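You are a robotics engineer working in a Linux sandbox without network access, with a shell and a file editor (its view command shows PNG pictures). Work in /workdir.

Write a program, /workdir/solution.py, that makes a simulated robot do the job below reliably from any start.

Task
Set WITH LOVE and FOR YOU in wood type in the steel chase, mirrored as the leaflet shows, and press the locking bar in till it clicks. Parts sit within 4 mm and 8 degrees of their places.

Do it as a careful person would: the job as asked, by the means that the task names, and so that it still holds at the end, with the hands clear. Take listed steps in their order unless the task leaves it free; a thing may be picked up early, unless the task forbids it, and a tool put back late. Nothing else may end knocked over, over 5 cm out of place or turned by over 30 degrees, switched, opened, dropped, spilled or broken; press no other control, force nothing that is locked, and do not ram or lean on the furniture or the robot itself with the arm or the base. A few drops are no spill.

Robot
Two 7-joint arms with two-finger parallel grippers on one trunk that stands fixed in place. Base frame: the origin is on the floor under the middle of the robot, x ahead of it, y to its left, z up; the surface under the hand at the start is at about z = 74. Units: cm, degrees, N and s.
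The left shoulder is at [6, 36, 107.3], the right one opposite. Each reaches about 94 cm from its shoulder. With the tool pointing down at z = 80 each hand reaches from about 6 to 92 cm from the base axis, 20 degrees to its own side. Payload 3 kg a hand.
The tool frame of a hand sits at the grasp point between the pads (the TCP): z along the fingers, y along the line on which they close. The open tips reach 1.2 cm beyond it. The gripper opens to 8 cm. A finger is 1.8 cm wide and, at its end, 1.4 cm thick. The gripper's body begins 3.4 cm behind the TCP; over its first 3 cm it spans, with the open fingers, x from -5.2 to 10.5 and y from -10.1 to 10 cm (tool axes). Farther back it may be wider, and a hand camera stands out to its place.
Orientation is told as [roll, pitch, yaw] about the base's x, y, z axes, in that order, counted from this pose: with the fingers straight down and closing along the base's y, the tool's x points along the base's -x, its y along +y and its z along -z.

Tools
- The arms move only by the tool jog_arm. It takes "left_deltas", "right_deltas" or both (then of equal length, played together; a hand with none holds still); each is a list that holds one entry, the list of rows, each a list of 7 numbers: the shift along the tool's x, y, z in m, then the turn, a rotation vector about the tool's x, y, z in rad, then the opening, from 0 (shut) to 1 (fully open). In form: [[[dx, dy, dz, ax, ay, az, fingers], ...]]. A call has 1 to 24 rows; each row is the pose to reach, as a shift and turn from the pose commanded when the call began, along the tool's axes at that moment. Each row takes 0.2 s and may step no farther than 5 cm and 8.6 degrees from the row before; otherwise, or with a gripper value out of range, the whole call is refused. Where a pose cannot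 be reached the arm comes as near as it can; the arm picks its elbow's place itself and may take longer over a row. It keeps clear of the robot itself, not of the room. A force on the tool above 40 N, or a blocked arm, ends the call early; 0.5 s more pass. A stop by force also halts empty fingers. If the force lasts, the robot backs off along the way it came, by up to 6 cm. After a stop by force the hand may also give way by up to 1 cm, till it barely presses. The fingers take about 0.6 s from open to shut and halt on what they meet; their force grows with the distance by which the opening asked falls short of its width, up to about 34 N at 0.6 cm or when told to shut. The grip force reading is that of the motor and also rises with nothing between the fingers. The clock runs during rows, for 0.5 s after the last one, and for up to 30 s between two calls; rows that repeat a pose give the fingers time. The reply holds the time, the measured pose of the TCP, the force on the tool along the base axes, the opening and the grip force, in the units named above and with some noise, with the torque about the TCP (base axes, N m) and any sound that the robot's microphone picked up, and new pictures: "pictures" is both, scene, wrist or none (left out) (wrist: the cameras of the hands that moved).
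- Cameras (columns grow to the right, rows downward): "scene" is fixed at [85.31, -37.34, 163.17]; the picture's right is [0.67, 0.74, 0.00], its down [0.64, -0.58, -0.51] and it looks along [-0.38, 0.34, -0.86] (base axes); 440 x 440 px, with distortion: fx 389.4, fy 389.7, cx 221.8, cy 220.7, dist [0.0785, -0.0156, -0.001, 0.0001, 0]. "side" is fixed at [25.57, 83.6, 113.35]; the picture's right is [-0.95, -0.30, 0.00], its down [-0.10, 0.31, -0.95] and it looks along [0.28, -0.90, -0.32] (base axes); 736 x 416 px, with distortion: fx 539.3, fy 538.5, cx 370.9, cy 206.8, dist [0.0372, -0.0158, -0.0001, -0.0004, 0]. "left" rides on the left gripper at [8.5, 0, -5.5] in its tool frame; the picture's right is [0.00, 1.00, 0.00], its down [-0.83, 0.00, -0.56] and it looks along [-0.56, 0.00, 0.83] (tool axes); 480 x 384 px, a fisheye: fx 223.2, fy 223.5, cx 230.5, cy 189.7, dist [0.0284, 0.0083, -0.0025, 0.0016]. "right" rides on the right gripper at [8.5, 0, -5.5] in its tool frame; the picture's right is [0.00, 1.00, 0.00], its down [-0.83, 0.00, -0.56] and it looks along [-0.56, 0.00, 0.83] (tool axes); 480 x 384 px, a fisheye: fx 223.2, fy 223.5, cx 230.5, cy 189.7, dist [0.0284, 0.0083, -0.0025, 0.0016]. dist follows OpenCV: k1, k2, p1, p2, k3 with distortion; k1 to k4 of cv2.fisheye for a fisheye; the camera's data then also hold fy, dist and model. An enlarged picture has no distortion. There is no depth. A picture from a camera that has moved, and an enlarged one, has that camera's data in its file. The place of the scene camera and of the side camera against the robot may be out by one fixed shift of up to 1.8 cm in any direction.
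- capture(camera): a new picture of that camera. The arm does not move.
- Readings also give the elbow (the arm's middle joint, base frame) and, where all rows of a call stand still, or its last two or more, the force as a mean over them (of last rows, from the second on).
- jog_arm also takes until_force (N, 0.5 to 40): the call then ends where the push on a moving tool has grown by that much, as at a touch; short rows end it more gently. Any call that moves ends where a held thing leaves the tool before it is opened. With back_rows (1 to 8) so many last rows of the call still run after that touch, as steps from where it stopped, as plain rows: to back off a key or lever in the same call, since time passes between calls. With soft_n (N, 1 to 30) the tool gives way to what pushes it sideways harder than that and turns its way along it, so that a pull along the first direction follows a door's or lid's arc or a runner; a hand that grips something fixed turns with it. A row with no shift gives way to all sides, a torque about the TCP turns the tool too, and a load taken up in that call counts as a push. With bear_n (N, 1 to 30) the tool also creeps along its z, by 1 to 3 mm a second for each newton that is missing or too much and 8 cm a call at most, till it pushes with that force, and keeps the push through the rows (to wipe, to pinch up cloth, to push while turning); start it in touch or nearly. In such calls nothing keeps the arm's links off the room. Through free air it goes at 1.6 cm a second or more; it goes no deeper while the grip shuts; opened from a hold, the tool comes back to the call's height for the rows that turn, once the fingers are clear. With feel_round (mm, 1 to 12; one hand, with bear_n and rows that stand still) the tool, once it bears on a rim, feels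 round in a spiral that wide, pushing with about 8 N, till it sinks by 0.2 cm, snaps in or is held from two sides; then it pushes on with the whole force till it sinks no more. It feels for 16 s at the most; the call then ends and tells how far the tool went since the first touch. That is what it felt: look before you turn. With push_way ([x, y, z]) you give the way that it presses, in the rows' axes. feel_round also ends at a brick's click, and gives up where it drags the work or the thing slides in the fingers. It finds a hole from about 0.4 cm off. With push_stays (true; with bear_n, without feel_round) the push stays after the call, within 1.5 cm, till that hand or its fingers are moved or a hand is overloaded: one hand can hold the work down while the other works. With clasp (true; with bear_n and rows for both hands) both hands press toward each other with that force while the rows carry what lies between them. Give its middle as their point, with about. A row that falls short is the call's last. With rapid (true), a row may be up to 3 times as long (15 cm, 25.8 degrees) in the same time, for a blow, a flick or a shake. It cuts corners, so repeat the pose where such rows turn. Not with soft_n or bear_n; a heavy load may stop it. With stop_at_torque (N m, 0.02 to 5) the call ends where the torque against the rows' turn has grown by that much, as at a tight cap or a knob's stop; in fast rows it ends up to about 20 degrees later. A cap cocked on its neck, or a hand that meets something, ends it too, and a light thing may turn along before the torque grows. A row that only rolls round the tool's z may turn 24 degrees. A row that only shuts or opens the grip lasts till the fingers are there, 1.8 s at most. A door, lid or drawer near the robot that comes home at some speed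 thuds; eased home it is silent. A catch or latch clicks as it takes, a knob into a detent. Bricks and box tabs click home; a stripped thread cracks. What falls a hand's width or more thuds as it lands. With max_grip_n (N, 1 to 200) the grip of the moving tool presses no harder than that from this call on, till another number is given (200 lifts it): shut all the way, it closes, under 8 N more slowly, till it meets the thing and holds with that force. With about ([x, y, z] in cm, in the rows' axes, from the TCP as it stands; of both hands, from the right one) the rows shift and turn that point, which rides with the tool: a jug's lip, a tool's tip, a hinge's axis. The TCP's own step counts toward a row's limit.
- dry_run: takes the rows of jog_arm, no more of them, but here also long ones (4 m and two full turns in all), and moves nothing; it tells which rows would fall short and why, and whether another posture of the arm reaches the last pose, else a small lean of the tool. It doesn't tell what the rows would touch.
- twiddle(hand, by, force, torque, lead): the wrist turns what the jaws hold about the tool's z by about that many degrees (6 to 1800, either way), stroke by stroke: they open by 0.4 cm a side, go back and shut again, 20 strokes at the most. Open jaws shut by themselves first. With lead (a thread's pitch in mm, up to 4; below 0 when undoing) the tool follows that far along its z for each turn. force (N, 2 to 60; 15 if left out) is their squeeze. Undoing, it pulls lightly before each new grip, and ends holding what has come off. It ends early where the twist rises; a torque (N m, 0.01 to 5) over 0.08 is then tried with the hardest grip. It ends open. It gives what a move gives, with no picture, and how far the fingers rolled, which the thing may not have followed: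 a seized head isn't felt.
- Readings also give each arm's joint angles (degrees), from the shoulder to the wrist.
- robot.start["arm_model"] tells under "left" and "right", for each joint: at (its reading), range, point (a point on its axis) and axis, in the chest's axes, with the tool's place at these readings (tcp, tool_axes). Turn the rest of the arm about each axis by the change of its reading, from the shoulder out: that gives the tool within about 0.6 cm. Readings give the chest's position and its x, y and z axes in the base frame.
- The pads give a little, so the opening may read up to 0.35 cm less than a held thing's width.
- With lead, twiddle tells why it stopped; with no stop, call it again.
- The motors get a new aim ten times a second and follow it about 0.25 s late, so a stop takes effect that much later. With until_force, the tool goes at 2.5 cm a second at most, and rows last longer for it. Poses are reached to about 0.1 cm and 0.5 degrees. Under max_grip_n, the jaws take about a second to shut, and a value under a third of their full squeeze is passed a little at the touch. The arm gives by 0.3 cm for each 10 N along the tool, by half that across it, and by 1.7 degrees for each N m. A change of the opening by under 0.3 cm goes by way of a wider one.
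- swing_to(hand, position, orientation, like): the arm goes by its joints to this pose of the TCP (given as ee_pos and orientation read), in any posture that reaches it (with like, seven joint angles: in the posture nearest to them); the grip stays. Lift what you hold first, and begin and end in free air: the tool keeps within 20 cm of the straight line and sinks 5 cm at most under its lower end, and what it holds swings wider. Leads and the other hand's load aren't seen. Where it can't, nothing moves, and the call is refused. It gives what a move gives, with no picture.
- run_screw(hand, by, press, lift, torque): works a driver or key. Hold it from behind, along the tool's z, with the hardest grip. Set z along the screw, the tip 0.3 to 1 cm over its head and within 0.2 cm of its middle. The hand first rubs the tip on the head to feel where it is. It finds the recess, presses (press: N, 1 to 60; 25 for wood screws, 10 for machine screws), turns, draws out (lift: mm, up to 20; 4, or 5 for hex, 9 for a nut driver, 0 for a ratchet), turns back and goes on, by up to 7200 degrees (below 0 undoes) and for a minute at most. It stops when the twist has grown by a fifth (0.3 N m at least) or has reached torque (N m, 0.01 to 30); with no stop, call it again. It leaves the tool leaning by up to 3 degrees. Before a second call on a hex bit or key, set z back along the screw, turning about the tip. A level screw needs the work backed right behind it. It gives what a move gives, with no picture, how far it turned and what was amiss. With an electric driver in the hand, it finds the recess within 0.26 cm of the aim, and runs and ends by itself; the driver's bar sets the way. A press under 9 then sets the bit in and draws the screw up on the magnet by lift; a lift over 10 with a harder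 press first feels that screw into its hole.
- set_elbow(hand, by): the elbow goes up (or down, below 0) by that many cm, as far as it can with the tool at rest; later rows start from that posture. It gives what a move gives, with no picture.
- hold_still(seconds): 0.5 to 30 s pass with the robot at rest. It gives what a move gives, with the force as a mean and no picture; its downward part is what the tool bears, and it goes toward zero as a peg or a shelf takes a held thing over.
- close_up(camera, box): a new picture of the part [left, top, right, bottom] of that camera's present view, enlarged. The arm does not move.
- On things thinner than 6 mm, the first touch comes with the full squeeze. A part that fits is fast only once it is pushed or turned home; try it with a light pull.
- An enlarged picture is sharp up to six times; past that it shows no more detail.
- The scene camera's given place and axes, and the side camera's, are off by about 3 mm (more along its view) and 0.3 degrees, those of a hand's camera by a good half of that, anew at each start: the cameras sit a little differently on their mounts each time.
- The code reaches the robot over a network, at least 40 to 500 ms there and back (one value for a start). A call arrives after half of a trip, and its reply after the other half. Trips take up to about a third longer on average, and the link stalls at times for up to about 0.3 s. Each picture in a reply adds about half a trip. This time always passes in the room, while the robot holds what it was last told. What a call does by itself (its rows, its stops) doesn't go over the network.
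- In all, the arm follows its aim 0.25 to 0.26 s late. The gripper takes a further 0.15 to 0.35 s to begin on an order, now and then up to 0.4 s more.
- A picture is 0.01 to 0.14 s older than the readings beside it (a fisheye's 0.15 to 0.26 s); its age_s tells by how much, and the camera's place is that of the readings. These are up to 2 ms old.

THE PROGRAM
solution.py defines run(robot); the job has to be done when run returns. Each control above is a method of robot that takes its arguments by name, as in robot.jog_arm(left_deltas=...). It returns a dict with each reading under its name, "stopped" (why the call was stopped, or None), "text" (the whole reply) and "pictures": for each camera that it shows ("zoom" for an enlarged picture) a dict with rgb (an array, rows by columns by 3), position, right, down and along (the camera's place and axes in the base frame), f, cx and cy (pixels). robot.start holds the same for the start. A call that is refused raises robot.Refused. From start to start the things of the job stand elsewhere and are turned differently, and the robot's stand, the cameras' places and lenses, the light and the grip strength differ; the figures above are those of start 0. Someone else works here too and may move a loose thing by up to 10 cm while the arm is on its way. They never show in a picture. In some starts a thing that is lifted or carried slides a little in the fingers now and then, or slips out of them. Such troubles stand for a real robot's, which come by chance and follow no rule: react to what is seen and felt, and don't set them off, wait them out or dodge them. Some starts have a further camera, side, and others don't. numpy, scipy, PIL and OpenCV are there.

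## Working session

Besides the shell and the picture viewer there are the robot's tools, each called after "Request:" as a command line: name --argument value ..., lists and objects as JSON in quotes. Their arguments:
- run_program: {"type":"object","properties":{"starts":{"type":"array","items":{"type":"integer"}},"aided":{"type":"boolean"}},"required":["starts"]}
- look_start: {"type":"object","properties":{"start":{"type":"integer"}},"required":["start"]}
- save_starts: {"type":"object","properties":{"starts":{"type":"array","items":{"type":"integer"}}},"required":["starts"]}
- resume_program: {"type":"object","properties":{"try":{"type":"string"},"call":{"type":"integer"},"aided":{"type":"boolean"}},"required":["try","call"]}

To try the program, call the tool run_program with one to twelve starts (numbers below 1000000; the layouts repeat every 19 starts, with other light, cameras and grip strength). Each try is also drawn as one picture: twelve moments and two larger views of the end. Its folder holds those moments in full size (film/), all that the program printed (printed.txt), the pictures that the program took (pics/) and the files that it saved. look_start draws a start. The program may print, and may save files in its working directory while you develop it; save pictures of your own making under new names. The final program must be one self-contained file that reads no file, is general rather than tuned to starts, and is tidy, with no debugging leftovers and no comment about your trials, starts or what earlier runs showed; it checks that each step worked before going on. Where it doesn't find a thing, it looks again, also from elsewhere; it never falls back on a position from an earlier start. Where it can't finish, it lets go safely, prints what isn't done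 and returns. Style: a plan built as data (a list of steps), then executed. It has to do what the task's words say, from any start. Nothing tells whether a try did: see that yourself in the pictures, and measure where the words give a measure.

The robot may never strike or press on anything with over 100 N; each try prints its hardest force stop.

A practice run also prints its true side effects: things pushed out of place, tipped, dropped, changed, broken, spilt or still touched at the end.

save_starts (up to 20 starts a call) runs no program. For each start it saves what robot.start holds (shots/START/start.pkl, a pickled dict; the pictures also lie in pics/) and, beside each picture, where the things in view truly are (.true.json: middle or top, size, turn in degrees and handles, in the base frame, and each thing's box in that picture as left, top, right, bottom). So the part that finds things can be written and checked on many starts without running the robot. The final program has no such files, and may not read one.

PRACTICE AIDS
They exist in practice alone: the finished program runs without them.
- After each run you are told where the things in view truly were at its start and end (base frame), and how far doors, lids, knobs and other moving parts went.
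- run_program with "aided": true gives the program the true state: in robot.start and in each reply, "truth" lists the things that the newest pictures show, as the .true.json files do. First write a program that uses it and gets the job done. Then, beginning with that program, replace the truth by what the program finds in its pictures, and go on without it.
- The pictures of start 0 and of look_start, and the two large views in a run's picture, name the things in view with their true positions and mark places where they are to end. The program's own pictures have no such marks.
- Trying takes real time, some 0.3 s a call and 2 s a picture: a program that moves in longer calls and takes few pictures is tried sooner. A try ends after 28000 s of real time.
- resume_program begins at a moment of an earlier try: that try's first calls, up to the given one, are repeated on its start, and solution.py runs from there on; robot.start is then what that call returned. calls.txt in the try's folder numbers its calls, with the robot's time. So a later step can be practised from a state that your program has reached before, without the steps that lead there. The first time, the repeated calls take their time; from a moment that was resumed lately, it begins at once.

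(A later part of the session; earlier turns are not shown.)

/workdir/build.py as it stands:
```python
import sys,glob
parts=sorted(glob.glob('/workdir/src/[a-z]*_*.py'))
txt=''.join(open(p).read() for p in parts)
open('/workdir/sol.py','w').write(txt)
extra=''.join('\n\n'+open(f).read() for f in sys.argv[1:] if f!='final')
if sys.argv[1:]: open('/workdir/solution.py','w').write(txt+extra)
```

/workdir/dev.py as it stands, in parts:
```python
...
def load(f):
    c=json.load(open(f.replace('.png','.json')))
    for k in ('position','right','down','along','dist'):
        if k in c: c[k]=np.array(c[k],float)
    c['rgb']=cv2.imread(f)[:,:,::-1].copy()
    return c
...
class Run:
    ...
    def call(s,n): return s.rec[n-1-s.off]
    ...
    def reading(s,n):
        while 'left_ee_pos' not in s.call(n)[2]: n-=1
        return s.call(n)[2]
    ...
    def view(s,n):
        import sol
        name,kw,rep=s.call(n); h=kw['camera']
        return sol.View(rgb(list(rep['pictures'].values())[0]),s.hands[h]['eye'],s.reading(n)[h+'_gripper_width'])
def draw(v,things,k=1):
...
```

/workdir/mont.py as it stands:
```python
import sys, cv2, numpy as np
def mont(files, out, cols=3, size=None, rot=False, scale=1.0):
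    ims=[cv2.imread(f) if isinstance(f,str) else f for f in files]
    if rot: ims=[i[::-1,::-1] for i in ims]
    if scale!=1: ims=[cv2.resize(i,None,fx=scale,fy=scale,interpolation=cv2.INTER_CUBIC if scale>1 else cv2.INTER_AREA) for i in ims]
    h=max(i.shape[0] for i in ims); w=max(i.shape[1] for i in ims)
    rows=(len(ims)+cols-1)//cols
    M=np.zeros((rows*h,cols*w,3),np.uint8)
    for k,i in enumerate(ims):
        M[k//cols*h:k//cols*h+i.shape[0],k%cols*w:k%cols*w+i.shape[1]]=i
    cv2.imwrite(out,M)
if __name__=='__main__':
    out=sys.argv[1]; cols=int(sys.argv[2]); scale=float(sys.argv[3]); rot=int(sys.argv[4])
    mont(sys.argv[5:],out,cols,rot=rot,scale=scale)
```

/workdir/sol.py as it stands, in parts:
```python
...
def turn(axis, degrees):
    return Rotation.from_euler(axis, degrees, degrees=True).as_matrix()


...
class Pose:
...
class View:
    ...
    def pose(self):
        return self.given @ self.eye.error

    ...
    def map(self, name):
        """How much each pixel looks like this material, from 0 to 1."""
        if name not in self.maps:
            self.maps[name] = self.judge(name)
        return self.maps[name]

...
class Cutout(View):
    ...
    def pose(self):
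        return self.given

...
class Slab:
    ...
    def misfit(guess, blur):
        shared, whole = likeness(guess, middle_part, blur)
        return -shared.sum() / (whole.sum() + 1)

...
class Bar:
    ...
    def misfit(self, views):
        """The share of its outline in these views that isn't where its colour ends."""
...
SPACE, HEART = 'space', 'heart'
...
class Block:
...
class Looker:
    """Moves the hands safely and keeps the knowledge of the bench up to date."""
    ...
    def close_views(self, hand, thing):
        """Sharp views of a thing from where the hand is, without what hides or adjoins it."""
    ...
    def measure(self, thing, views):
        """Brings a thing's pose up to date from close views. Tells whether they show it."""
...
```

Request:
run_program --starts '[23,24,20,21,26,27,10,11]'

```text
start 23: the program ran to its end; ended at 1948 s after 1269 calls; force stops 0; side effects: none; picture: runs/016_start23/film.png
truly, at the start (base frame, cm): spacing bar middle [39.2, -25.1, 74.6], turned 88.0 degrees; letter w block middle [71.4, 24.7, 75.2], turned -151.0 degrees; letter i block middle [43.0, -32.1, 76.1], turned 109.0 degrees; letter t block middle [64.1, -39.8, 75.2], turned -69.0 degrees; letter h block middle [54.9, 11.6, 76.1], turned 10.0 degrees; space block middle [45.5, 11.6, 75.9], turned 100.0 degrees; letter l block middle [44.6, -42.3, 75.2], turned -54.0 degrees; letter o block middle [44.3, 19.8, 76.1], turned -46.0 degrees; letter v block middle [71.0, -23.0, 75.1], turned 10.0 degrees; letter e block middle [70.2, -2.5, 75.2], turned -67.0 degrees; heart block middle [67.2, -11.5, 76.1], turned 114.0 degrees; letter f block middle [71.0, -31.3, 75.2], turned -72.0 degrees; letter o block middle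 [44.7, 31.6, 75.2], turned -120.0 degrees; letter r block middle [39.1, 10.7, 75.7], turned -56.0 degrees; space block middle [60.4, -33.9, 75.9], turned -56.0 degrees; letter y block middle [61.5, 30.0, 75.2], turned 142.0 degrees
truly, at the end (base frame, cm): spacing bar middle [57.3, -4.4, 75.8], turned 90.0 degrees; letter w block middle [59.4, -12.1, 76.4], turned -90.0 degrees; letter i block middle [59.4, -9.9, 76.4], turned -90.0 degrees; letter t block middle [59.4, -8.2, 76.4], turned -90.0 degrees; letter h block middle [59.4, -6.1, 76.4], turned -90.0 degrees; space block middle [55.1, -4.6, 76.2], turned 90.0 degrees; letter l block middle [59.3, -2.7, 76.4], turned -90.0 degrees; letter o block middle [59.3, -0.6, 76.4], turned -90.0 degrees; letter v block middle [59.3, 1.6, 76.4], turned -90.0 degrees; letter e block middle [59.3, 3.7, 76.4], turned -90.0 degrees; heart block middle [55.1, 3.7, 76.4], turned -90.0 degrees; letter f block middle [55.1, -10.6, 76.4], turned -90.0 degrees; letter o block middle [55.1, -8.6, 76.4], turned -90.0 degrees; letter r block middle [55.2, -6.4, 76.4], turned -90.0 degrees; space block middle [59.3, -4.3, 76.2], turned 90.0 degrees; letter y block middle [55.1, -2.8, 76.4], turned -90.0 degrees
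Trouble: the V slipped out of the fingers.
Trouble: the F slipped out of the fingers.
Trouble: the space does not sit in its place.
Both lines are set and locked.

start 24: the program ran to its end; ended at 963 s after 712 calls; force stops 0; side effects: none; picture: runs/016_start24/film.png
truly, at the start (base frame, cm): spacing bar middle [52.9, 0.5, 75.5], turned -89.0 degrees; letter w block middle [63.8, 25.0, 76.1], turned -179.0 degrees; letter i block middle [43.7, -35.1, 75.2], turned 35.0 degrees; letter t block middle [59.1, -31.5, 75.7], turned -152.0 degrees; letter h block middle [73.0, 7.8, 76.1], turned -106.0 degrees; space block middle [42.1, -17.2, 75.0], turned -57.0 degrees; letter l block middle [67.8, -15.4, 76.1], turned -15.0 degrees; letter o block middle [72.4, -1.6, 76.1], turned 76.0 degrees; letter v block middle [69.1, -35.0, 75.2], turned 85.0 degrees; letter e block middle [69.9, 26.5, 76.1], turned 153.0 degrees; heart block middle [58.1, -35.9, 75.2], turned 32.0 degrees; letter f block middle [75.3, -27.4, 75.2], turned 12.0 degrees; letter o block middle [55.6, 17.4, 76.1], turned -137.0 degrees; letter r block middle [68.7, 37.9, 75.2], turned 38.0 degrees; space block middle [74.5, -35.6, 75.0], turned -10.0 degrees; letter y block middle [43.2, 21.0, 75.2], turned -61.0 degrees
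truly, at the end (base frame, cm): spacing bar middle [62.3, 0.6, 75.8], turned -90.0 degrees; letter w block middle [64.7, -7.2, 76.4], turned -90.0 degrees; letter i block middle [64.6, -4.9, 76.4], turned 90.0 degrees; letter t block middle [64.7, -3.3, 76.4], turned -90.0 degrees; letter h block middle [64.7, -1.2, 76.4], turned -90.0 degrees; space block middle [42.1, -17.2, 75.0], turned -57.0 degrees; letter l block middle [64.7, 2.3, 76.4], turned -90.0 degrees; letter o block middle [63.1, 17.6, 76.1], turned 90.0 degrees; letter v block middle [64.8, 6.5, 76.4], turned -90.0 degrees; letter e block middle [64.6, 8.8, 76.4], turned -90.0 degrees; heart block middle [58.9, -27.7, 76.1], turned -110.0 degrees; letter f block middle [75.3, -27.4, 75.2], turned 12.0 degrees; letter o block middle [64.7, 4.3, 76.4], turned -90.0 degrees; letter r block middle [68.7, 37.9, 75.2], turned 38.0 degrees; space block middle [64.6, 0.6, 76.2], turned 90.0 degrees; letter y block middle [43.2, 21.0, 75.2], turned -61.0 degrees
Trouble: the V has slid in the fingers.
Trouble: the E slipped out of the fingers.
Trouble: the left arm does not reach where it was sent.
Trouble: the left arm does not reach where it was sent.
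Trouble: the left arm does not reach where it was sent.
Trouble: the left arm does not reach where it was sent.
Trouble: the left arm does not reach where it was sent.
Trouble: the left arm does not reach where it was sent.
Trouble: the left arm does not reach where it was sent.
Not in place: heart, F, O, R, space, Y, O, U, heart, locking bar.

start 20: the program ran to its end; ended at 1825 s after 1496 calls; force stops 0; side effects: none; picture: runs/016_start20/film.png
truly, at the start (base frame, cm): spacing bar middle [27.2, -8.0, 74.6], turned -99.0 degrees; letter w block middle [36.1, 11.8, 76.1], turned 74.0 degrees; letter i block middle [56.7, -33.6, 76.1], turned 173.0 degrees; letter t block middle [51.6, -40.4, 76.1], turned 169.0 degrees; letter h block middle [59.7, -1.6, 75.2], turned -10.0 degrees; space block middle [37.0, -0.8, 75.9], turned 102.0 degrees; letter l block middle [42.0, -45.5, 75.2], turned -70.0 degrees; letter o block middle [53.8, 18.0, 76.1], turned 163.0 degrees; letter v block middle [28.0, -21.8, 75.2], turned -165.0 degrees; letter e block middle [39.5, -12.4, 76.1], turned 147.0 degrees; heart block middle [39.9, -39.4, 76.1], turned 89.0 degrees; letter f block middle [54.4, -29.5, 76.1], turned 72.0 degrees; letter o block middle [61.6, 16.9, 75.2], turned 65.0 degrees; letter r block middle [48.3, 9.4, 76.1], turned 127.0 degrees; space block middle [61.9, -34.7, 75.0], turned -64.0 degrees; letter y block middle [54.3, 8.7, 76.1], turned 83.0 degrees
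truly, at the end (base frame, cm): spacing bar middle [47.3, -9.5, 75.8], turned -90.0 degrees; letter w block middle [49.4, -17.2, 76.4], turned -90.0 degrees; letter i block middle [49.4, -15.0, 76.4], turned -90.0 degrees; letter t block middle [49.4, -13.3, 76.4], turned -90.0 degrees; letter h block middle [49.4, -11.2, 76.4], turned -90.0 degrees; space block middle [49.4, -9.4, 76.2], turned 90.0 degrees; letter l block middle [49.4, -7.7, 76.4], turned -90.0 degrees; letter o block middle [49.4, -5.6, 76.4], turned 90.0 degrees; letter v block middle [49.4, -3.4, 76.4], turned -90.0 degrees; letter e block middle [49.4, -1.3, 76.4], turned -90.0 degrees; heart block middle [45.2, -17.8, 76.4], turned -90.0 degrees; letter f block middle [45.2, -15.7, 76.4], turned -90.0 degrees; letter o block middle [45.2, -5.8, 76.4], turned 90.0 degrees; letter r block middle [45.1, -11.5, 76.4], turned -90.0 degrees; space block middle [45.2, -9.7, 76.2], turned 90.0 degrees; letter y block middle [45.2, -8.0, 76.4], turned -90.0 degrees
Trouble: the W slipped out of the fingers.
Trouble: the V slipped out of the fingers.
Trouble: the Y slipped out of the fingers.
Trouble: the locking bar has slid in the fingers.
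Trouble: a block has come out of its place.
Trouble: the locking bar has slid in the fingers.
Trouble: a block has come out of its place.
Trouble: the locking bar has slid in the fingers.
Trouble: the locking bar slipped out of the fingers.
Both lines are set and locked.

start 21: the program ran to its end; ended at 1439 s after 1090 calls; force stops 0; side effects: none; picture: runs/016_start21/film.png
truly, at the start (base frame, cm): spacing bar middle [42.9, -4.5, 75.5], turned -89.0 degrees; letter w block middle [58.6, 23.7, 76.1], turned 118.0 degrees; letter i block middle [32.7, -3.0, 75.2], turned -9.0 degrees; letter t block middle [62.4, -32.8, 76.1], turned 137.0 degrees; letter h block middle [46.2, 27.6, 75.7], turned 43.0 degrees; space block middle [35.7, 10.2, 75.9], turned -6.0 degrees; letter l block middle [38.2, -3.8, 76.1], turned 135.0 degrees; letter o block middle [40.3, 28.9, 75.1], turned -22.0 degrees; letter v block middle [31.6, -23.6, 75.2], turned -22.0 degrees; letter e block middle [32.5, -10.4, 75.3], turned 101.0 degrees; heart block middle [36.6, -20.1, 76.1], turned -45.0 degrees; letter f block middle [33.8, -38.1, 75.2], turned 67.0 degrees; letter o block middle [43.1, -19.3, 76.1], turned -5.0 degrees; letter r block middle [56.5, 33.3, 75.2], turned 119.0 degrees; space block middle [56.0, -35.1, 75.9], turned -115.0 degrees; letter y block middle [49.0, 15.6, 76.1], turned 96.0 degrees
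truly, at the end (base frame, cm): spacing bar middle [52.3, -4.5, 75.8], turned -90.0 degrees; letter w block middle [54.4, -12.2, 76.4], turned -90.0 degrees; letter i block middle [54.4, -9.9, 76.4], turned 90.0 degrees; letter t block middle [54.4, -8.3, 76.4], turned -90.0 degrees; letter h block middle [54.4, -6.2, 76.4], turned -90.0 degrees; space block middle [54.4, -4.4, 76.2], turned 90.0 degrees; letter l block middle [54.4, -2.7, 76.4], turned -90.0 degrees; letter o block middle [50.2, -8.7, 76.4], turned -90.0 degrees; letter v block middle [54.4, 1.6, 76.4], turned -90.0 degrees; letter e block middle [54.4, 3.8, 76.4], turned -90.0 degrees; heart block middle [50.2, -12.7, 76.4], turned -90.0 degrees; letter f block middle [50.2, -10.7, 76.4], turned -90.0 degrees; letter o block middle [54.4, -0.6, 76.4], turned 90.0 degrees; letter r block middle [50.2, -6.5, 76.4], turned -90.0 degrees; space block middle [50.1, -4.8, 76.2], turned -90.0 degrees; letter y block middle [50.2, -3.0, 76.4], turned -90.0 degrees
Trouble: the right arm does not reach where it was sent.
Trouble: the F slipped out of the fingers.
Both lines are set and locked.

start 26: the program ran to its end; ended at 2361 s after 1706 calls; force stops 0; side effects: none; picture: runs/016_start26/film.png
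truly, at the start (base frame, cm): spacing bar middle [52.9, 0.5, 75.5], turned -89.0 degrees; letter w block middle [43.7, 16.0, 75.6], turned 153.0 degrees; letter i block middle [42.9, -24.0, 75.2], turned -77.0 degrees; letter t block middle [75.7, -7.0, 75.0], turned -112.0 degrees; letter h block middle [63.0, 35.1, 75.2], turned 92.0 degrees; space block middle [77.7, -30.5, 75.0], turned -13.0 degrees; letter l block middle [47.1, -18.7, 76.1], turned 130.0 degrees; letter o block middle [47.8, 31.1, 76.1], turned 91.0 degrees; letter v block middle [72.1, -36.3, 75.2], turned -3.0 degrees; letter e block middle [70.9, 26.3, 76.1], turned -72.0 degrees; heart block middle [70.6, 13.9, 76.1], turned -85.0 degrees; letter f block middle [76.1, -0.9, 74.9], turned -15.0 degrees; letter o block middle [54.0, 22.8, 76.1], turned -53.0 degrees; letter r block middle [61.4, 21.2, 76.1], turned -91.0 degrees; space block middle [71.2, -25.4, 75.9], turned 145.0 degrees; letter y block middle [44.0, 25.4, 75.6], turned 120.0 degrees
truly, at the end (base frame, cm): spacing bar middle [62.4, 0.4, 75.8], turned -90.0 degrees; letter w block middle [65.4, -7.2, 76.4], turned -89.0 degrees; letter i block middle [65.2, -4.9, 76.4], turned 91.0 degrees; letter t block middle [65.2, -3.3, 76.4], turned -90.0 degrees; letter h block middle [65.1, -1.2, 76.4], turned -90.0 degrees; space block middle [60.2, 0.4, 76.2], turned 90.0 degrees; letter l block middle [64.5, 2.3, 76.4], turned -90.0 degrees; letter o block middle [60.3, -3.7, 76.4], turned -90.0 degrees; letter v block middle [64.9, 6.6, 76.4], turned -90.0 degrees; letter e block middle [64.7, 8.8, 76.4], turned -90.0 degrees; heart block middle [60.3, -7.7, 76.4], turned -90.0 degrees; letter f block middle [60.3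, -5.7, 76.4], turned -90.0 degrees; letter o block middle [64.6, 4.4, 76.4], turned -90.0 degrees; letter r block middle [60.3, -1.4, 76.4], turned -90.0 degrees; space block middle [64.9, 0.6, 76.2], turned 90.0 degrees; letter y block middle [39.9, 21.0, 75.0], turned -10.0 degrees
Trouble: the V has slid in the fingers.
Trouble: the O slipped out of the fingers.
Trouble: the Y slipped out of the fingers.
Trouble: the O slipped out of the fingers.
Trouble: no Y was found.
Trouble: no Y was found.
Trouble: no Y was found.
Trouble: no Y was found.
Trouble: no Y was found.
Not in place: Y, O, U, heart, locking bar.

start 27: the program ran to its end; ended at 3237 s after 2141 calls; force stops 0; side effects: none; picture: runs/016_start27/film.png
truly, at the start (base frame, cm): spacing bar middle [31.4, 2.1, 74.6], turned -88.0 degrees; letter w block middle [60.1, 19.2, 76.1], turned 112.0 degrees; letter i block middle [32.6, -23.8, 75.2], turned -173.0 degrees; letter t block middle [58.5, -42.3, 75.0], turned -17.0 degrees; letter h block middle [65.4, 11.4, 75.1], turned -143.0 degrees; space block middle [65.8, -22.1, 75.0], turned 142.0 degrees; letter l block middle [43.4, -35.8, 76.1], turned -22.0 degrees; letter o block middle [43.4, 7.2, 76.1], turned -14.0 degrees; letter v block middle [45.7, -23.6, 76.1], turned 18.0 degrees; letter e block middle [65.3, -0.1, 75.2], turned -83.0 degrees; heart block middle [31.5, -15.6, 75.2], turned -35.0 degrees; letter f block middle [47.2, -36.5, 76.1], turned 173.0 degrees; letter o block middle [54.1, 24.4, 75.1], turned -66.0 degrees; letter r block middle [33.1, 20.1, 75.0], turned 92.0 degrees; space block middle [66.9, -34.5, 75.0], turned 129.0 degrees; letter y block middle [45.6, 14.4, 76.1], turned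 90.0 degrees
truly, at the end (base frame, cm): spacing bar middle [54.1, -9.5, 75.8], turned -93.0 degrees; letter w block middle [55.8, -17.3, 76.4], turned -93.0 degrees; letter i block middle [56.0, -15.0, 76.4], turned -93.0 degrees; letter t block middle [56.0, -13.4, 76.4], turned -93.0 degrees; letter h block middle [56.5, -11.3, 76.4], turned -93.0 degrees; space block middle [56.8, -9.5, 76.2], turned 87.0 degrees; letter l block middle [53.4, 7.3, 76.1], turned -100.0 degrees; letter o block middle [38.7, 6.0, 76.1], turned 20.0 degrees; letter v block middle [36.5, 5.3, 76.1], turned 21.0 degrees; letter e block middle [45.8, 7.5, 76.1], turned -100.0 degrees; heart block middle [31.5, -15.6, 75.2], turned -35.0 degrees; letter f block middle [51.6, -15.5, 76.4], turned -94.0 degrees; letter o block middle [55.0, 17.8, 76.1], turned -80.0 degrees; letter r block middle [52.1, -11.2, 76.9], turned -94.0 degrees; space block middle [52.0, -9.4, 76.2], turned -93.0 degrees; letter y block middle [45.6, 14.4, 76.1], turned 90.0 degrees
Trouble: the fingers met something on the way to the O.
solution.py:2084: RuntimeWarning: invalid value encountered in arcsin
  if isinstance(o, Pose): return f'{o.p} yaw{heading(o.R[:,1])-90:.1f} lean{np.degrees(np.arcsin(o.R[2,0])):.1f} roll{np.degrees(np.arcsin(o.R[2,1])):.1f}'
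Trouble: the V has slid in the fingers.
Trouble: the F slipped out of the fingers.
Trouble: the space is not where it was.
Trouble: no space was found.
Trouble: the fingers did not get hold of the space.
Trouble: the O is not where it was.
Trouble: the fingers met something on the way to the O.
Trouble: the fingers met something on the way to the F.
Trouble: the V is not where it was.
Trouble: the fingers met something on the way to the F.
Trouble: the fingers met something on the way to the F.
Trouble: the fingers met something on the way to the F.
Trouble: the fingers met something on the way to the F.
Not in place: space, L, O, V, E, heart, F, O, R, space, Y, O, U, heart, locking bar.

start 10: the program ran to its end; ended at 2823 s after 1981 calls; force stops 0; side effects: none; picture: runs/016_start10/film.png
truly, at the start (base frame, cm): spacing bar middle [44.5, -2.2, 75.5], turned 93.0 degrees; letter w block middle [33.3, 15.6, 75.2], turned -57.0 degrees; letter i block middle [59.2, -33.6, 75.2], turned -99.0 degrees; letter t block middle [67.3, -26.8, 75.2], turned 7.0 degrees; letter h block middle [57.2, 35.8, 75.2], turned 2.0 degrees; space block middle [32.5, 8.7, 75.0], turned 172.0 degrees; letter l block middle [47.8, -23.5, 76.1], turned 160.0 degrees; letter o block middle [55.3, 13.8, 76.1], turned -18.0 degrees; letter v block middle [36.5, -34.7, 75.2], turned -5.0 degrees; letter e block middle [40.0, 26.1, 76.1], turned -24.0 degrees; heart block middle [33.4, -22.3, 75.2], turned 149.0 degrees; letter f block middle [66.7, -4.6, 75.3], turned 89.0 degrees; letter o block middle [32.6, 28.3, 75.1], turned -165.0 degrees; letter r block middle [65.1, 30.0, 75.0], turned -175.0 degrees; space block middle [61.6, 2.0, 75.9],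 turned 157.0 degrees; letter y block middle [35.6, 36.4, 75.2], turned 14.0 degrees
truly, at the end (base frame, cm): spacing bar middle [52.4, 0.4, 75.8], turned 90.0 degrees; letter w block middle [55.2, -7.2, 76.4], turned -90.0 degrees; letter i block middle [55.1, -4.9, 76.4], turned -90.0 degrees; letter t block middle [54.6, -3.3, 76.4], turned -90.0 degrees; letter h block middle [55.1, -1.2, 76.4], turned -90.0 degrees; space block middle [50.3, 0.4, 76.2], turned -90.0 degrees; letter l block middle [55.1, 2.3, 76.4], turned -90.0 degrees; letter o block middle [55.0, 4.3, 76.4], turned -90.0 degrees; letter v block middle [54.6, 6.6, 76.4], turned -90.0 degrees; letter e block middle [54.7, 8.8, 76.4], turned -90.0 degrees; heart block middle [50.3, -7.8, 76.4], turned -90.0 degrees; letter f block middle [50.2, -5.7, 76.4], turned -90.0 degrees; letter o block middle [50.2, 4.4, 76.4], turned 90.0 degrees; letter r block middle [50.3, -1.4, 76.4], turned -90.0 degrees; space block middle [54.9, 0.6, 76.2], turned 90.0 degrees; letter y block middle [50.3, 2.2, 76.4], turned -90.0 degrees
Trouble: the F slipped out of the fingers.
Trouble: the right hand met something on its way.
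Trouble: the fingers met something on the way to the R.
Trouble: the R has slid in the fingers.
Trouble: the space does not sit in its place.
Trouble: the O is not where it was.
Trouble: no O was found.
Trouble: no O was found.
Trouble: no O was found.
Trouble: the O is not where it was.
Trouble: no O was found.
Trouble: no O was found.
Not in place: O, U, heart, locking bar.

start 11: the program ran to its end; ended at 1442 s after 861 calls; force stops 0; side effects: none; picture: runs/016_start11/film.png
truly, at the start (base frame, cm): spacing bar middle [47.9, -4.5, 75.5], turned -89.0 degrees; letter w block middle [37.4, 7.1, 75.2], turned -31.0 degrees; letter i block middle [48.5, -34.0, 76.1], turned 83.0 degrees; letter t block middle [60.3, -38.8, 75.3], turned -176.0 degrees; letter h block middle [49.5, 22.5, 76.1], turned -126.0 degrees; space block middle [40.7, -21.7, 75.9], turned -74.0 degrees; letter l block middle [53.8, -31.4, 76.1], turned -22.0 degrees; letter o block middle [66.1, 20.7, 76.1], turned -127.0 degrees; letter v block middle [70.0, -20.1, 75.2], turned 15.0 degrees; letter e block middle [37.9, -1.7, 75.2], turned 22.0 degrees; heart block middle [67.1, 6.8, 76.1], turned -162.0 degrees; letter f block middle [67.7, -29.0, 76.1], turned 147.0 degrees; letter o block middle [41.3, 30.6, 75.2], turned -105.0 degrees; letter r block middle [51.8, 31.1, 75.2], turned -159.0 degrees; space block middle [37.8, -26.6, 75.0], turned -143.0 degrees; letter y block middle [72.3, 23.8, 75.2], turned -121.0 degrees
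truly, at the end (base frame, cm): spacing bar middle [57.2, -4.5, 75.8], turned -90.0 degrees; letter w block middle [59.3, -12.2, 76.4], turned -90.0 degrees; letter i block middle [59.3, -9.9, 76.4], turned 90.0 degrees; letter t block middle [59.3, -8.3, 76.4], turned -90.0 degrees; letter h block middle [59.3, -6.2, 76.4], turned -90.0 degrees; space block middle [55.2, -4.7, 76.2], turned 90.0 degrees; letter l block middle [59.3, -2.7, 76.4], turned -90.0 degrees; letter o block middle [55.1, -8.7, 76.4], turned -90.0 degrees; letter v block middle [59.3, 1.6, 76.4], turned -90.0 degrees; letter e block middle [59.3, 3.8, 76.4], turned -90.0 degrees; heart block middle [55.1, -12.7, 76.4], turned -90.0 degrees; letter f block middle [55.1, -10.7, 76.4], turned -90.0 degrees; letter o block middle [55.1, -0.8, 76.4], turned -90.0 degrees; letter r block middle [55.1, -6.5, 76.4], turned -90.0 degrees; space block middle [59.3, -4.4, 76.2], turned -90.0 degrees; letter y block middle [55.1, -3.0, 76.4], turned -90.0 degrees
Both lines are set and locked.
```

```bash
cd /workdir; export OMP_NUM_THREADS=1
./lg 016_start24 'STEP 10' 16 170; python3 - <<'E'
from dev import *
R=Run('016_start24')
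k=0
for n in range(600,713):
    name,kw,rep=R.call(n)
    if name!='dry_run' and 'out of reach' in rep['text'] and k<3:
        k+=1; print(n,[l[:200] for l in rep['text'].split('\n') if 'reach' in l][:1],R.reading(n-1).get('left_ee_pos'),rep.get('left_ee_pos'),rep['left_orientation'],rep.get('left_joint angles'))
E
echo; ./lg 016_start26 'STEP 15' 400 150 | grep -v 'jog\|wiggle\|> confirm\|mat \[' | awk '!/@.*yaw[-0-9.]*$/ || /Y@|> /' | head -30
```

```text
611 ==== STEP 10 heart [-3.08 -8.21]
611 > stage heart@[53.47 35.57 75.09] yaw114.8
612 > pick left heart@[53.47 35.57 75.09] yaw114.8 take [53.47 35.57 75.59] yaw24.8 open3.7 leave [52.82 27.99 76.49] yaw-160.0
613 > confirm left heart@[53.47 35.57 75.09] yaw114.8
614 = True heart@[53.41 35.51 75.09] yaw114.7 in chase [-9.96 35.03 -1.04] mf 0.06
617 jog {'uf': 3.0} [53.37 35.53 75.64] [ 0.1 0.1 24.6] F [ 0.9 -0.6 0.4] w 3.68 
623 > put_down left [52.82 27.99 75.99] yaw-70.0
627 jog {'uf': 2.5} [52.8 28. 76.54] [ 0.1 -0.1 -160.1] F [-0.5 -1. 0.2] w 2.06 STOP12
632 > study heart@[52.76 27.98 75.99] yaw-70.1
644 = [heart@[52.82 28.03 75.99] yaw-71.2] mf 0.07
644 > stage heart@[ 58.14 -35.92 75.09] yaw32.1
646 > pick right heart@[ 58.14 -35.92 75.09] yaw32.1 take [ 58.14 -35.92 75.59] yaw-57.9 open3.7 leave [ 58.73 -27.52 76.49] yaw-200.0
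647 > confirm right heart@[ 58.14 -35.92 75.09] yaw32.1
648 = True heart@[ 58.2 -35.96 75.09] yaw31.6 in chase [ -5.07 -36.43 -1.04] mf 0.05
651 jog {'uf': 3.0} [ 58.2 -35.96 75.54] [ 0.3 0. -58.3] F [-0.3 0.1 -0.5] w 3.62 
657 > put_down right [ 58.73 -27.52 75.99] yaw-110.0
692 ['left hand out of reach, approached as far as the arm can: row 9 (row 9: joint 1 at its end (1 is at the shoulder); short by 0.6 cm and 0.0 degrees)'] [52.82, 28.06, 83.56] [57.62, -6.96, 82.34] [0.1, -0.1, -89.8] [163.5, -95.7, -90.6, 92.9, -95.8, 89.6, -13.3]
693 ['left hand out of reach, approached as far as the arm can: row 2 (row 2: joint 1, 2 at its end (1 is at the shoulder); short by 0.6 cm and 0.0 degrees)'] [57.62, -6.96, 82.34] [51.68, -9.16, 82.68] [0.1, -0.1, -89.8] [163.6, -98.7, -88.7, 100.4, -98.5, 92.7, -6.1]
695 ['left hand out of reach, approached as far as the arm can: row 1 (row 1: joint 1, 2 at its end (1 is at the shoulder); short by 1.2 cm and 0.0 degrees)'] [51.23, -9.22, 82.46] [51.31, -9.28, 81.23] [0.0, -0.1, -109.5] [163.7, -99.0, -90.3, 100.4, -98.9, 91.3, -25.5]

1187 ==== STEP 15 Y [-3.08 1.63]
1187 > stage Y@[44. 25.44 75.59] tilt26 yaw120.3
1189 > pick left Y@[44. 25.44 75.59] tilt26 yaw120.3 take [43.96 25.51 76.38] yaw30.3 roll-5.8 open3.7 leave [48.12 24.93 76.7 ] yaw-160.0 lean25.2
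1191 = True Y@[44. 25.21 75.56] tilt29 yaw119.7 in chase [-19.37 24.69 -0.55] mf 0.09
1201 > put_down left [48.44 25.05 75.97] yaw-70.0
1203 ! put_down the Y slipped out of the fingers
1203 ! stage the Y slipped out of the fingers
1203 !! the Y slipped out of the fingers
1203 > clear_hands
1203 > inspect
1223 inspect sp 0.00,0.00 0; W 0.03,0.01 0; I -0.00,-0.02 0; T 0.32,-0.02 -0; H 0.46,-0.00 -0; sp 0.03,-0.10 -5; L 0.02,-0.01 -0; O 0.01,0.02 -0; V -0
1223 > survey
1243 O@[62.01 28.06 76.16] tilt90 yaw-71.2 rivU(1)
1243 ==== STEP 15 Y [-3.08 1.63]
1243 > survey
1264 > stage O@[62.01 28.06 76.16] tilt90 yaw-71.2 rivU(1)
1265 > pick left O@[62.01 28.06 76.16] tilt90 yaw-71.2 rivU(1) take [61.43 27.86 76.68] yaw-161.2 lean50.0 open3.8 leave [62.32 28.19 76.86] yaw-160.0
1267 = True O@[62.03 28.04 76.16] tilt90 yaw-70.1 rivU(1) in chase [-1.35 27.52 0.05] mf 0.02
1276 ! pick the O slipped out of the fingers
1276 ! stage the O slipped out of the fingers
1276 !! the O slipped out of the fingers
1276 > clear_hands
1276 > inspect
1298 inspect sp 0.00,0.00 0; W 0.02,0.03 -0; I 0.01,0.01 -0; T 0.01,0.01 0; H 0.02,-0.00 0; sp -0.00,0.03 0; L 0.00,0.02 0; O 0.03,-0.01 0; V 0.02,0.0
1298 > survey
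1321 > study heart@[58.35 23.36 75.97] tilt180 yaw162.9 rivheart(1),R(1),R(1),Y(1),Y(1)
1335 = [heart@[58.31 23.34 75.97] tilt180 yaw163.6 rivheart(1),R(1),R(1),Y(1),Y(1)] mf 0.04
1335 heart@[58.31 23.34 75.97] tilt180 yaw163.6 rivheart(1),R(1),R(1),Y(1),Y(1)
1335 ==== STEP 15 Y [-3.08 1.63]
1335 > stage heart@[58.31 23.34 75.97] tilt180 yaw163.6 rivheart(1),R(1),R(1),Y(1),Y(1)
```

```bash
cd /workdir; export OMP_NUM_THREADS=1; python3 - <<'E'
from dev import *
np.set_printoptions(precision=0, suppress=True, linewidth=200)
R=Run('016_start24'); last=None
for n in list(range(612,645,3))+list(range(674,694)):
    name,kw,rep=R.call(n)
    if name=='dry_run': print(n,'dry',list(kw)[0][:5],rep['text'][:100]); continue
    if 'left_joint angles' not in rep: continue
    j=np.array(rep['left_joint angles'])
    if last is None or abs(j-last).max()>8: print(n,name,np.array(rep['left_ee_pos']),np.array(rep['left_orientation']),j,np.array(rep['left_elbow'])); last=j
print([ (j['range']) for j in R.st['arm_model']['left']['joints']] if 'joints' in R.st['arm_model']['left'] else R.st['arm_model']['left']['range'])
E
grep -A8 'STEP 10' runs/016_start24/log.txt >/dev/null; sed -n '/\[ 67[4-9]/,$p' runs/016_start24/log.txt | grep -v jog | cut -c1-170 | head -14
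```

```text
612 dry left_ every row is in reach
615 jog_arm [54. 36. 78.] [ 0.  0. 25.] [ 36.  28. -30. 138.  39.  22.  -3.] [ 25.  27. 132.]
624 jog_arm [53. 29. 82.] [   0.   -0. -136.] [  14.   17.   -5.  142.    5.   21. -131.] [ 23.  33. 135.]
627 jog_arm [53. 28. 77.] [   0.   -0. -160.] [  11.   25.   -1.  140.    2.   15. -152.] [ 27.  32. 132.]
633 dry left_ every row is in reach
636 dry left_ every row is in reach
639 dry left_ every row is in reach
642 dry left_ every row is in reach
674 jog_arm [ 37.  52. 103.] [0. 0. 0.] [ 29. -53. -52. 153. -42.  72.   7.] [-10.  53. 130.]
676 dry right every row is in reach
680 dry left_ every row is in reach
681 jog_arm [53. 28. 84.] [  0.   0. -71.] [ 118.  -38. -114.  138.  -58.   41.  -22.] [ 23.  52. 130.]
685 jog_arm [53. 28. 78.] [ -0.  -0. -70.] [ 127.  -44. -125.  134.  -68.   38.  -15.] [ 27.  52. 127.]
691 jog_arm [53. 28. 84.] [ -0.  -0. -70.] [ 118.  -38. -114.  138.  -58.   41.  -21.] [ 23.  52. 130.]
692 jog_arm [58. -7. 82.] [  0.  -0. -90.] [164. -96. -91.  93. -96.  90. -13.] [ 39.  37. 104.]
[[-164.0, 164.0], [-99.0, 99.0], [-164.0, 164.0], [6.0, 174.0], [-164.0, 164.0], [-33.0, 179.0], [-209.0, 119.0]]
[ 678  897.6]   = [heart@[ 58.87 -27.76  75.99] tilt0 yaw-104.1] mf 0.14
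[ 680  902.6] > pick left heart@[52.82 28.03 75.99] tilt0 yaw-71.2 take [52.79 28.13 77.53] yaw-71.2 lean0.0 roll-0.0 open4.1 leave [60.22 -7.64 77.83] yaw-90.1 lean-0.0 
[ 681  905.4]  > confirm left heart@[52.82 28.03 75.99] tilt0 yaw-71.2
[ 682  905.4]  = True heart@[52.84 27.98 75.99] tilt0 yaw-70.0 in chase [-10.52  27.5   -0.14] mf 0.05
[ 692  921.2] !! the left arm does not reach where it was sent
[ 692  921.2] > clear_hands
[ 692  921.2]  > put_down left [51.26 -9.5  75.99] yaw-89.8 lean0.0 roll-0.0
[ 693  922.5]  ! put_down the left arm does not reach where it was sent
[ 693  922.5] ! clear_hands the left arm does not reach where it was sent
[ 693  922.5] > clear_hands
[ 693  922.5]  > put_down left [51.26 -9.5  75.99] yaw-109.8 lean0.0 roll-0.0
[ 695  925.1]  ! put_down the left arm does not reach where it was sent
[ 695  925.1] ! clear_hands the left arm does not reach where it was sent
[ 695  925.1] > clear_hands
```

```bash
cd /workdir; export OMP_NUM_THREADS=1; cat > t41.py <<'E'
from dev import *
import pickle
np.set_printoptions(precision=0, suppress=True, linewidth=200)
for d in sorted(glob.glob(sys.argv[1])):
    st,rec=pickle.load(open(d+'/rec.pkl','rb')); J=[];sw=[];parks=[];oor=[]
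    for n,(name,kw,rep) in enumerate(rec,1):
        if name=='swing_to': sw.append(np.array(rep[kw['hand']+'_joint angles']))
        if name=='jog_arm':
            h='left' if 'left_deltas' in kw else 'right'; j=rep[h+'_joint angles']; J.append(j)
            if rep[h+'_ee_pos'][2]>102 and abs(rep[h+'_ee_pos'][1])>50: parks.append(abs(j[2]))
            if 'out of reach' in rep['text']: oor.append((n,h[0],np.array(rep[h+'_ee_pos']),np.array(j)))
    J=np.abs(np.array(J)); print(d[5:],'j3>45,75:',(J[:,2]>45).mean().round(2),(J[:,2]>75).mean().round(2),'park j3',np.percentile(parks,[10,50,90]),len(parks),'swings',len(sw),*sw[:1],*oor[:1])
E
python3 t41.py 'runs/016*'
```

```text
016_start10 j3>45,75: 0.31 0.16 park j3 [ 5. 22. 59.] 114 swings 17 [-12. -35. -16. 157. -11.  57. -19.]
016_start11 j3>45,75: 0.05 0.01 park j3 [ 1. 13. 42.] 18 swings 1 [-12. -34. -16. 157. -11.  57. -19.]
016_start20 j3>45,75: 0.12 0.06 park j3 [ 3. 16. 41.] 60 swings 9 [-15. -34. -12. 157.  -8.  57. -20.]
016_start21 j3>45,75: 0.21 0.13 park j3 [ 5. 38. 53.] 38 swings 7 [  2. -37. -28. 156. -19.  60. -12.] (419, 'r', array([ 32., -24.,  81.]), array([  89.,   -6.,  -75.,  174.,  -35.,    9., -109.]))
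016_start23 j3>45,75: 0.17 0.06 park j3 [ 3. 16. 51.] 39 swings 3 [-11. -35. -16. 156. -11.  58. -19.]
016_start24 j3>45,75: 0.21 0.12 park j3 [ 3. 19. 57.] 26 swings 3 [-13. -34. -14. 156.  -9.  58. -20.] (692, 'l', array([58., -7., 82.]), array([164., -96., -91.,  93., -96.,  90., -13.]))
016_start26 j3>45,75: 0.24 0.12 park j3 [ 3. 24. 61.] 86 swings 13 [-11. -34. -16. 156. -10.  58. -19.]
016_start27 j3>45,75: 0.16 0.03 park j3 [  2.  16. 122.] 115 swings 23 [-12. -35. -15. 157. -10.  57. -19.]
```

```bash
cd /workdir; cat > lq <<'E'
#!/bin/bash
# lq RUN FROM_CALL TO_CALL [width]: condensed log between two calls
python3 - "$@" <<'P'
import sys,re
run,a,b=sys.argv[1],int(sys.argv[2]),int(sys.argv[3]); w=int(sys.argv[4]) if len(sys.argv)>4 else 130
for l in open(f'runs/{run}/log.txt'):
    m=re.match(r'\[ *(\d+) +[\d.]+\] *(.*)',l)
    if not m or not a<=int(m[1])<=b: continue
    t=m[2]
    if re.match(r'(dry |> confirm|! |mat |> clear|> inspect|chase fit|> stage|wiggle ->)',t) or t.startswith('jog') and 'stopped' not in t: continue
    t=re.sub(r'stopped in row (\d+).*',r'STOP\1',t); t=re.sub(r' +',' ',t); t=re.sub(r' (roll|lean)-?0\.\d| tilt0| in chase \[.*?\]|\{.until_force.: ','',t); t=re.sub(r'(\.\d)\d',r'\1',t); t=re.sub(r'(yaw-?\d+)\.\d',r'\1',t)
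    print(m[1],t[:w])
P
E
chmod +x lq; grep '!!' runs/016_start10/log.txt | cut -c1-80; grep '!!' runs/016_start27/log.txt | cut -c1-80
```

```text
[ 616  927.2] !! the F slipped out of the fingers
[ 789 1179.4] !! the fingers met something on the way to the R
[ 931 1393.7] !! the R has slid in the fingers
[1059 1570.8] !! the space does not sit in its place
[1246 1847.2] !! the O is not where it was
[1429 2098.5] !! no O was found
[1548 2256.6] !! no O was found
[1668 2422.3] !! no O was found
[1741 2508.8] !! the O is not where it was
[1860 2663.4] !! no O was found
[1980 2818.8] !! no O was found
[ 564  854.5] !! the fingers met something on the way to the O
[1033 1581.0] !! the V has slid in the fingers
[1224 1867.0] !! the F slipped out of the fingers
[1418 2152.8] !! the space is not where it was
[1536 2311.8] !! no space was found
[1604 2404.1] !! the fingers did not get hold of the space
[1697 2587.9] !! the O is not where it was
[1784 2716.5] !! the fingers met something on the way to the O
[1874 2846.2] !! the fingers met something on the way to the F
[1964 2979.1] !! the V is not where it was
[2007 3039.4] !! the fingers met something on the way to the F
[2050 3101.2] !! the fingers met something on the way to the F
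[2094 3163.0] !! the fingers met something on the way to the F
[2138 3228.1] !! the fingers met something on the way to the F
```

```bash
cd /workdir; ./lq 016_start10 180 186 | head -24 | cut -d' ' -f2- | tr '\n' ';'; echo; ./lq 016_start10 585 800 120 | head -44
```

```text
586 > study E@[ 45.8 -15.4 76.1] tilt90 yaw-89 rivE(-1),F(-1),L(-1)
598 = [F@[ 45.8 -15.3 76.1] tilt90 yaw-91] mf 0.0
602 > pick right F@[ 45.8 -15.3 76.1] tilt90 yaw-91 take [ 45.4 -15.3 76.8] yaw-1 lean-30.0 open3.5 leave [ 43.7 -19.9 76.6]
604 = True F@[ 45.8 -15.2 76.1] tilt90 yaw-89 mf 0.0
614 > put_down right [ 44.3 -19.9 76.1] yaw90 roll10.0
616 !! the F slipped out of the fingers
617 jog {} [ 43.7 -19.7 81.7] [ 0.1 50. -179.7] F [-0.4 1.3 0.7] w 0.0 STOP1
636 inspect sp 0.0,0.0 0; W 0.0,-0.0 0; I 0.0,-0.0 0; T 0.0,-0.0 -0; H 0.0,-0.2 -1; sp -0.0,-0.1 -1; L 0.0,-0.1 -1; O 0.0,-0
636 > survey
659 > study slab@[ 44.0 -16.4 76.3] [1.5 1.5 1.4] x[1. 0. 0.]
671 = [F@[ 44.2 -16.5 75.8] tilt90 yaw-107] mf 0.0
671 > study slab@[65.0 20.5 75.4] [1.5 1.5 1.4] x[1. 0. 0.]
684 = [U@[64.8 20.6 75.0] yaw3] mf 0.0
684 W@[54.6 -7.1 76.2] yaw-89
684 I@[54.6 -4.9 76.2] yaw-89
684 T@[54.5 -3.2 76.2] yaw-90
684 H@[54.6 -1.1 76.2] yaw-90
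684 space@[54.6 0.5 76.2] yaw89
684 L@[54.6 2.2 76.2] yaw-90
684 O@[54.6 4.3 76.2] yaw-90
684 V@[54.6 6.5 76.2] yaw-90
684 E@[54.7 8.8 76.2] yaw-90
684 heart@[50.2 -7.7 76.2] yaw-90
684 F@[ 44.2 -16.5 75.8] tilt90 yaw-107
684 U@[64.8 20.6 75.0] yaw3
684 ==== STEP 11 F [-3.0 -6.1]
690 > pick left F@[ 44.2 -16.5 75.8] tilt90 yaw-107 take [ 44.4 -16.3 76.6] yaw-146 lean-20.0 open4.1 leave [ 43.7 -17.1 76.
692 = True F@[ 44.1 -16.5 75.8] tilt90 yaw41 mf 0.0
702 > put_down left [ 44.3 -16.9 76.2] yaw20 lean-20.0
705 jog 2.5} [ 43.7 -17.1 76.7] [ 0. 49.9 -160.1] F [ 1. -0.3 0.4] w 2.4 STOP12
710 > study F@[ 44.3 -16.9 76.2 ] tilt20 yaw19
724 = [F@[ 43.8 -17.0 75.9] yaw19] mf 0.1
725 > pick right F@[ 43.8 -17.0 75.9] yaw19 take [ 43.6 -17.1 77.5] yaw-160 open4.1 leave [50.2 -5.4 77.8] yaw89
727 = True F@[ 43.8 -17.1 75.9] yaw19 mf 0.0
735 in hand: moved [-0.2 0.0 0.0] [ 0. -0.0 0. ] w 2.4 mf 0.0 0.0625
741 jog 3.0} [50.3 -5.2 78.8] [-0.2 -0.2 89.8] F [-0.3 -0.5 1. ] w 2.4 STOP3
742 wiggle from 1.0 at [0.0 0.3 1.0]
749 = True F@[50.1 -5.6 76.2] yaw-89 mf 0.0
749 ==== STEP 12 O [-3.0 -4.1 ]
751 > pick left O@[47.9 22.8 75.9] yaw64 take [47.8 22.7 77.5] yaw64 open4.1 leave [50.2 -3.5 77.8] yaw-90
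753 = True O@[47.8 22.8 75.9] yaw64 mf 0.0
763 in hand: moved [ 0.0 -0.0 -0.0] [-0.0 0.0 0. ] w 2.4 mf 0.0 0.0302599588554329
769 jog 3.0} [50.2 -3.3 77.8 ] [ -0.1 0.1 -90.2] F [-0.1 -0.6 -0.5] w 2.4 STOP10
770 wiggle from -0.0 at [-0.0 0.2 -0.0]
```

```bash
cd /workdir; ./lq 016_start10 1035 1430 120 | head -44
```

```text
1036 = True space@[32.5 8.6 75.0] yaw171 mf 0.0
1047 in hand: moved [-0.0 -0. 0. ] [-0. -0.0 -0. ] w 2.4 mf 0.0 0.0808680248007086
1052 jog 3.0} [50.2 1.1 77.8] [ -0.1 -0.1 -90.2] F [-0.1 -0.3 -0.1] w 2.4 STOP10
1053 wiggle from -0.0 at [-0.0 0.2 -0.0]
1059 = True space@[50.1 0.2 76.2] yaw-119 mf 0.0
1059 !! the space does not sit in its place
1059 > measure_chase
1094 chase [53.3 0.5 76.1] -0.0951732531098283 [(array([-0.1, -0.0, -0.0]), array([-0.0, 0.1, -0.2])), (array([0.1, 0.0, 0.1 
1115 inspect sp 0.0,0.0 0; W 0.0,0.0 -0; I -0.0,-0.0 0; T -0.0,-0.0 -0; H 0.4,-0.0 -0; sp 0.2,0.1 -0; L 0.2,0.0 0; O 0.0,-0.0
1115 > survey
1135 > study slab@[65.0 20.5 75.4] [1.5 1.5 1.4] x[1. 0. 0.]
1149 = [U@[64.8 20.6 75.0] yaw3] mf 0.0
1149 R@[50.3 -1.3 76.2] yaw-90
1149 space@[50.3 0.3 76.2] yaw-91
1149 U@[64.8 20.6 75.0] yaw3
1149 ==== STEP 15 Y [-3.0 1.6]
1155 > pick left Y@[35.5 36.4 75.0] yaw14 take [35.4 36.4 76.6] yaw14 open4.1 leave [50.2 2.2 77.8] yaw-90
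1157 = True Y@[35.5 36.4 75.0] yaw14 mf 0.0
1167 in hand: moved [-0.1 -0.0 0. ] [-0. -0.0 -0. ] w 2.4 mf 0.1 0.087535953978907
1174 jog 3.0} [50.2 2.7 77.7] [ -0.1 0.1 -90.5] F [0.5 0.5 0.1] w 2.4 STOP10
1175 wiggle from -0.0 at [-0.0 0.3 -0.0]
1181 = True Y@[50.3 2.2 76.2] yaw-89 mf 0.1
1181 ==== STEP 16 O [-3.0 3.8 ]
1187 > pick left O@[38.4 28.2 76. ] tilt90 yaw113 rivR(1),U(1),U(1),R(1),H(1) take [38.6 27.6 76.5] yaw-69 lean50.0 open3.1 l
1189 = True O@[38.4 28.2 76.0] tilt90 yaw140 rivR(1),U(1),U(1),R(1),H(1) mf 0.0
1199 > put_down left [38.3 28.1 76.1] yaw-120 lean10.0
1202 jog 2.5} [38.2 27.6 76.8] [ -0.1 -29.8 59.9] F [-0.2 -0.4 0.4] w 2.5 STOP12
1207 > study O@[38.3 28.0 76.1] tilt10 yaw-120 rivR(-0),U(-0),U(-0),R(-0),H(-0)
1221 = [O@[38.2 27.9 75.9] yaw-120] mf 0.0
1222 > pick left O@[38.2 27.9 75.9] yaw-120 take [38.3 27.9 77.5] yaw-120 open4.1 leave [50.2 4.4 77.8] yaw-90
1224 = True O@[38.3 27.9 75.9] yaw-120 mf 0.0
1232 in hand: moved [ 0.0 -0.0 -0. ] [-0. -0.1 -0. ] w 2.4 mf 0.0 0.0227272727272727
1239 jog 3.0} [50.2 4.5 77.8] [ 0. 0.2 -90.3] F [ 0.1 -0.2 0.3] w 2.4 STOP10
1240 wiggle from 0.0 at [-0.0 0.2 0.0]
1246 !! the O is not where it was
1246 > measure_chase
1281 chase [53.3 0.5 76.1] -0.0951732531098283 [(array([-0.1, -0.0, -0.0]), array([-0.0, 0.1, -0.2])), (array([0.1, 0.0, 0.1 
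1303 inspect sp 0.0,0.0 0; W -0.0,-0.0 0; I -0.0,-0.0 -0; T 0.0,-0.0 -0; H -0.0,0.0 0; sp 0.3,-0.2 9; L 0.1,-0.0 -0; O 0.2,0.
1303 > survey
1326 > study slab@[50.0 5.0 76.6] [1.5 1.5 1.4] x[1. 0. 0.]
1340 = [] mf 0.4
1340 > study slab@[65.0 20.8 75.4] [1.5 1.5 1.4] x[1. 0. 0.]
1352 = [U@[64.8 20.6 75.0] yaw2] mf 0.0
1352 Y@[50.3 2.1 76.2] yaw-90
```

```bash
cd /workdir; export OMP_NUM_THREADS=1; python3 build.py; cat > t42.py <<'E'
from dev import *
from sol import *
def panel(R,n,thing,size=300):
    L=Looker.__new__(Looker); L.bench=R.bench
    class H: zoom=lambda s,p:R.view(n)
    part=L.close_views(H(),thing)[0]
    a=draw(part,[thing],2); m=np.dstack([part.usable*80,part.map('wood')*255,part.map('face')*255]).astype(np.uint8)
    return [cv2.resize(a,(size,size)),cv2.resize(m,(size,size))],part,L
if __name__=='__main__':
    ims=[]
    for k,n,sort,p,yaw in ((15,1059,SPACE,(50.25,0.4,76.2),-90),(16,1246,'O',(50.22,4.35,76.26),90)):
        R=Run('016_start10',k); R.bench.things=[t for t in R.bench.things if np.linalg.norm(t.pose.p-p)>0.6]
        t=Block(sort,Pose(np.array(p),turn('z',yaw))); R.bench.things.append(t)
        im,part,L=panel(R,n,t); ims+=im; print(t.misfit([part]),L.measure(t,[part]),t.pose.p)
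    cv2.imwrite('w/a.png',np.hstack(ims))
E
python3 t42.py
```

```text
0.1142036668875635 True [50.18828726  0.17148571 76.21000602]
0.20952067204743866 False [50.22  4.35 76.26]
```

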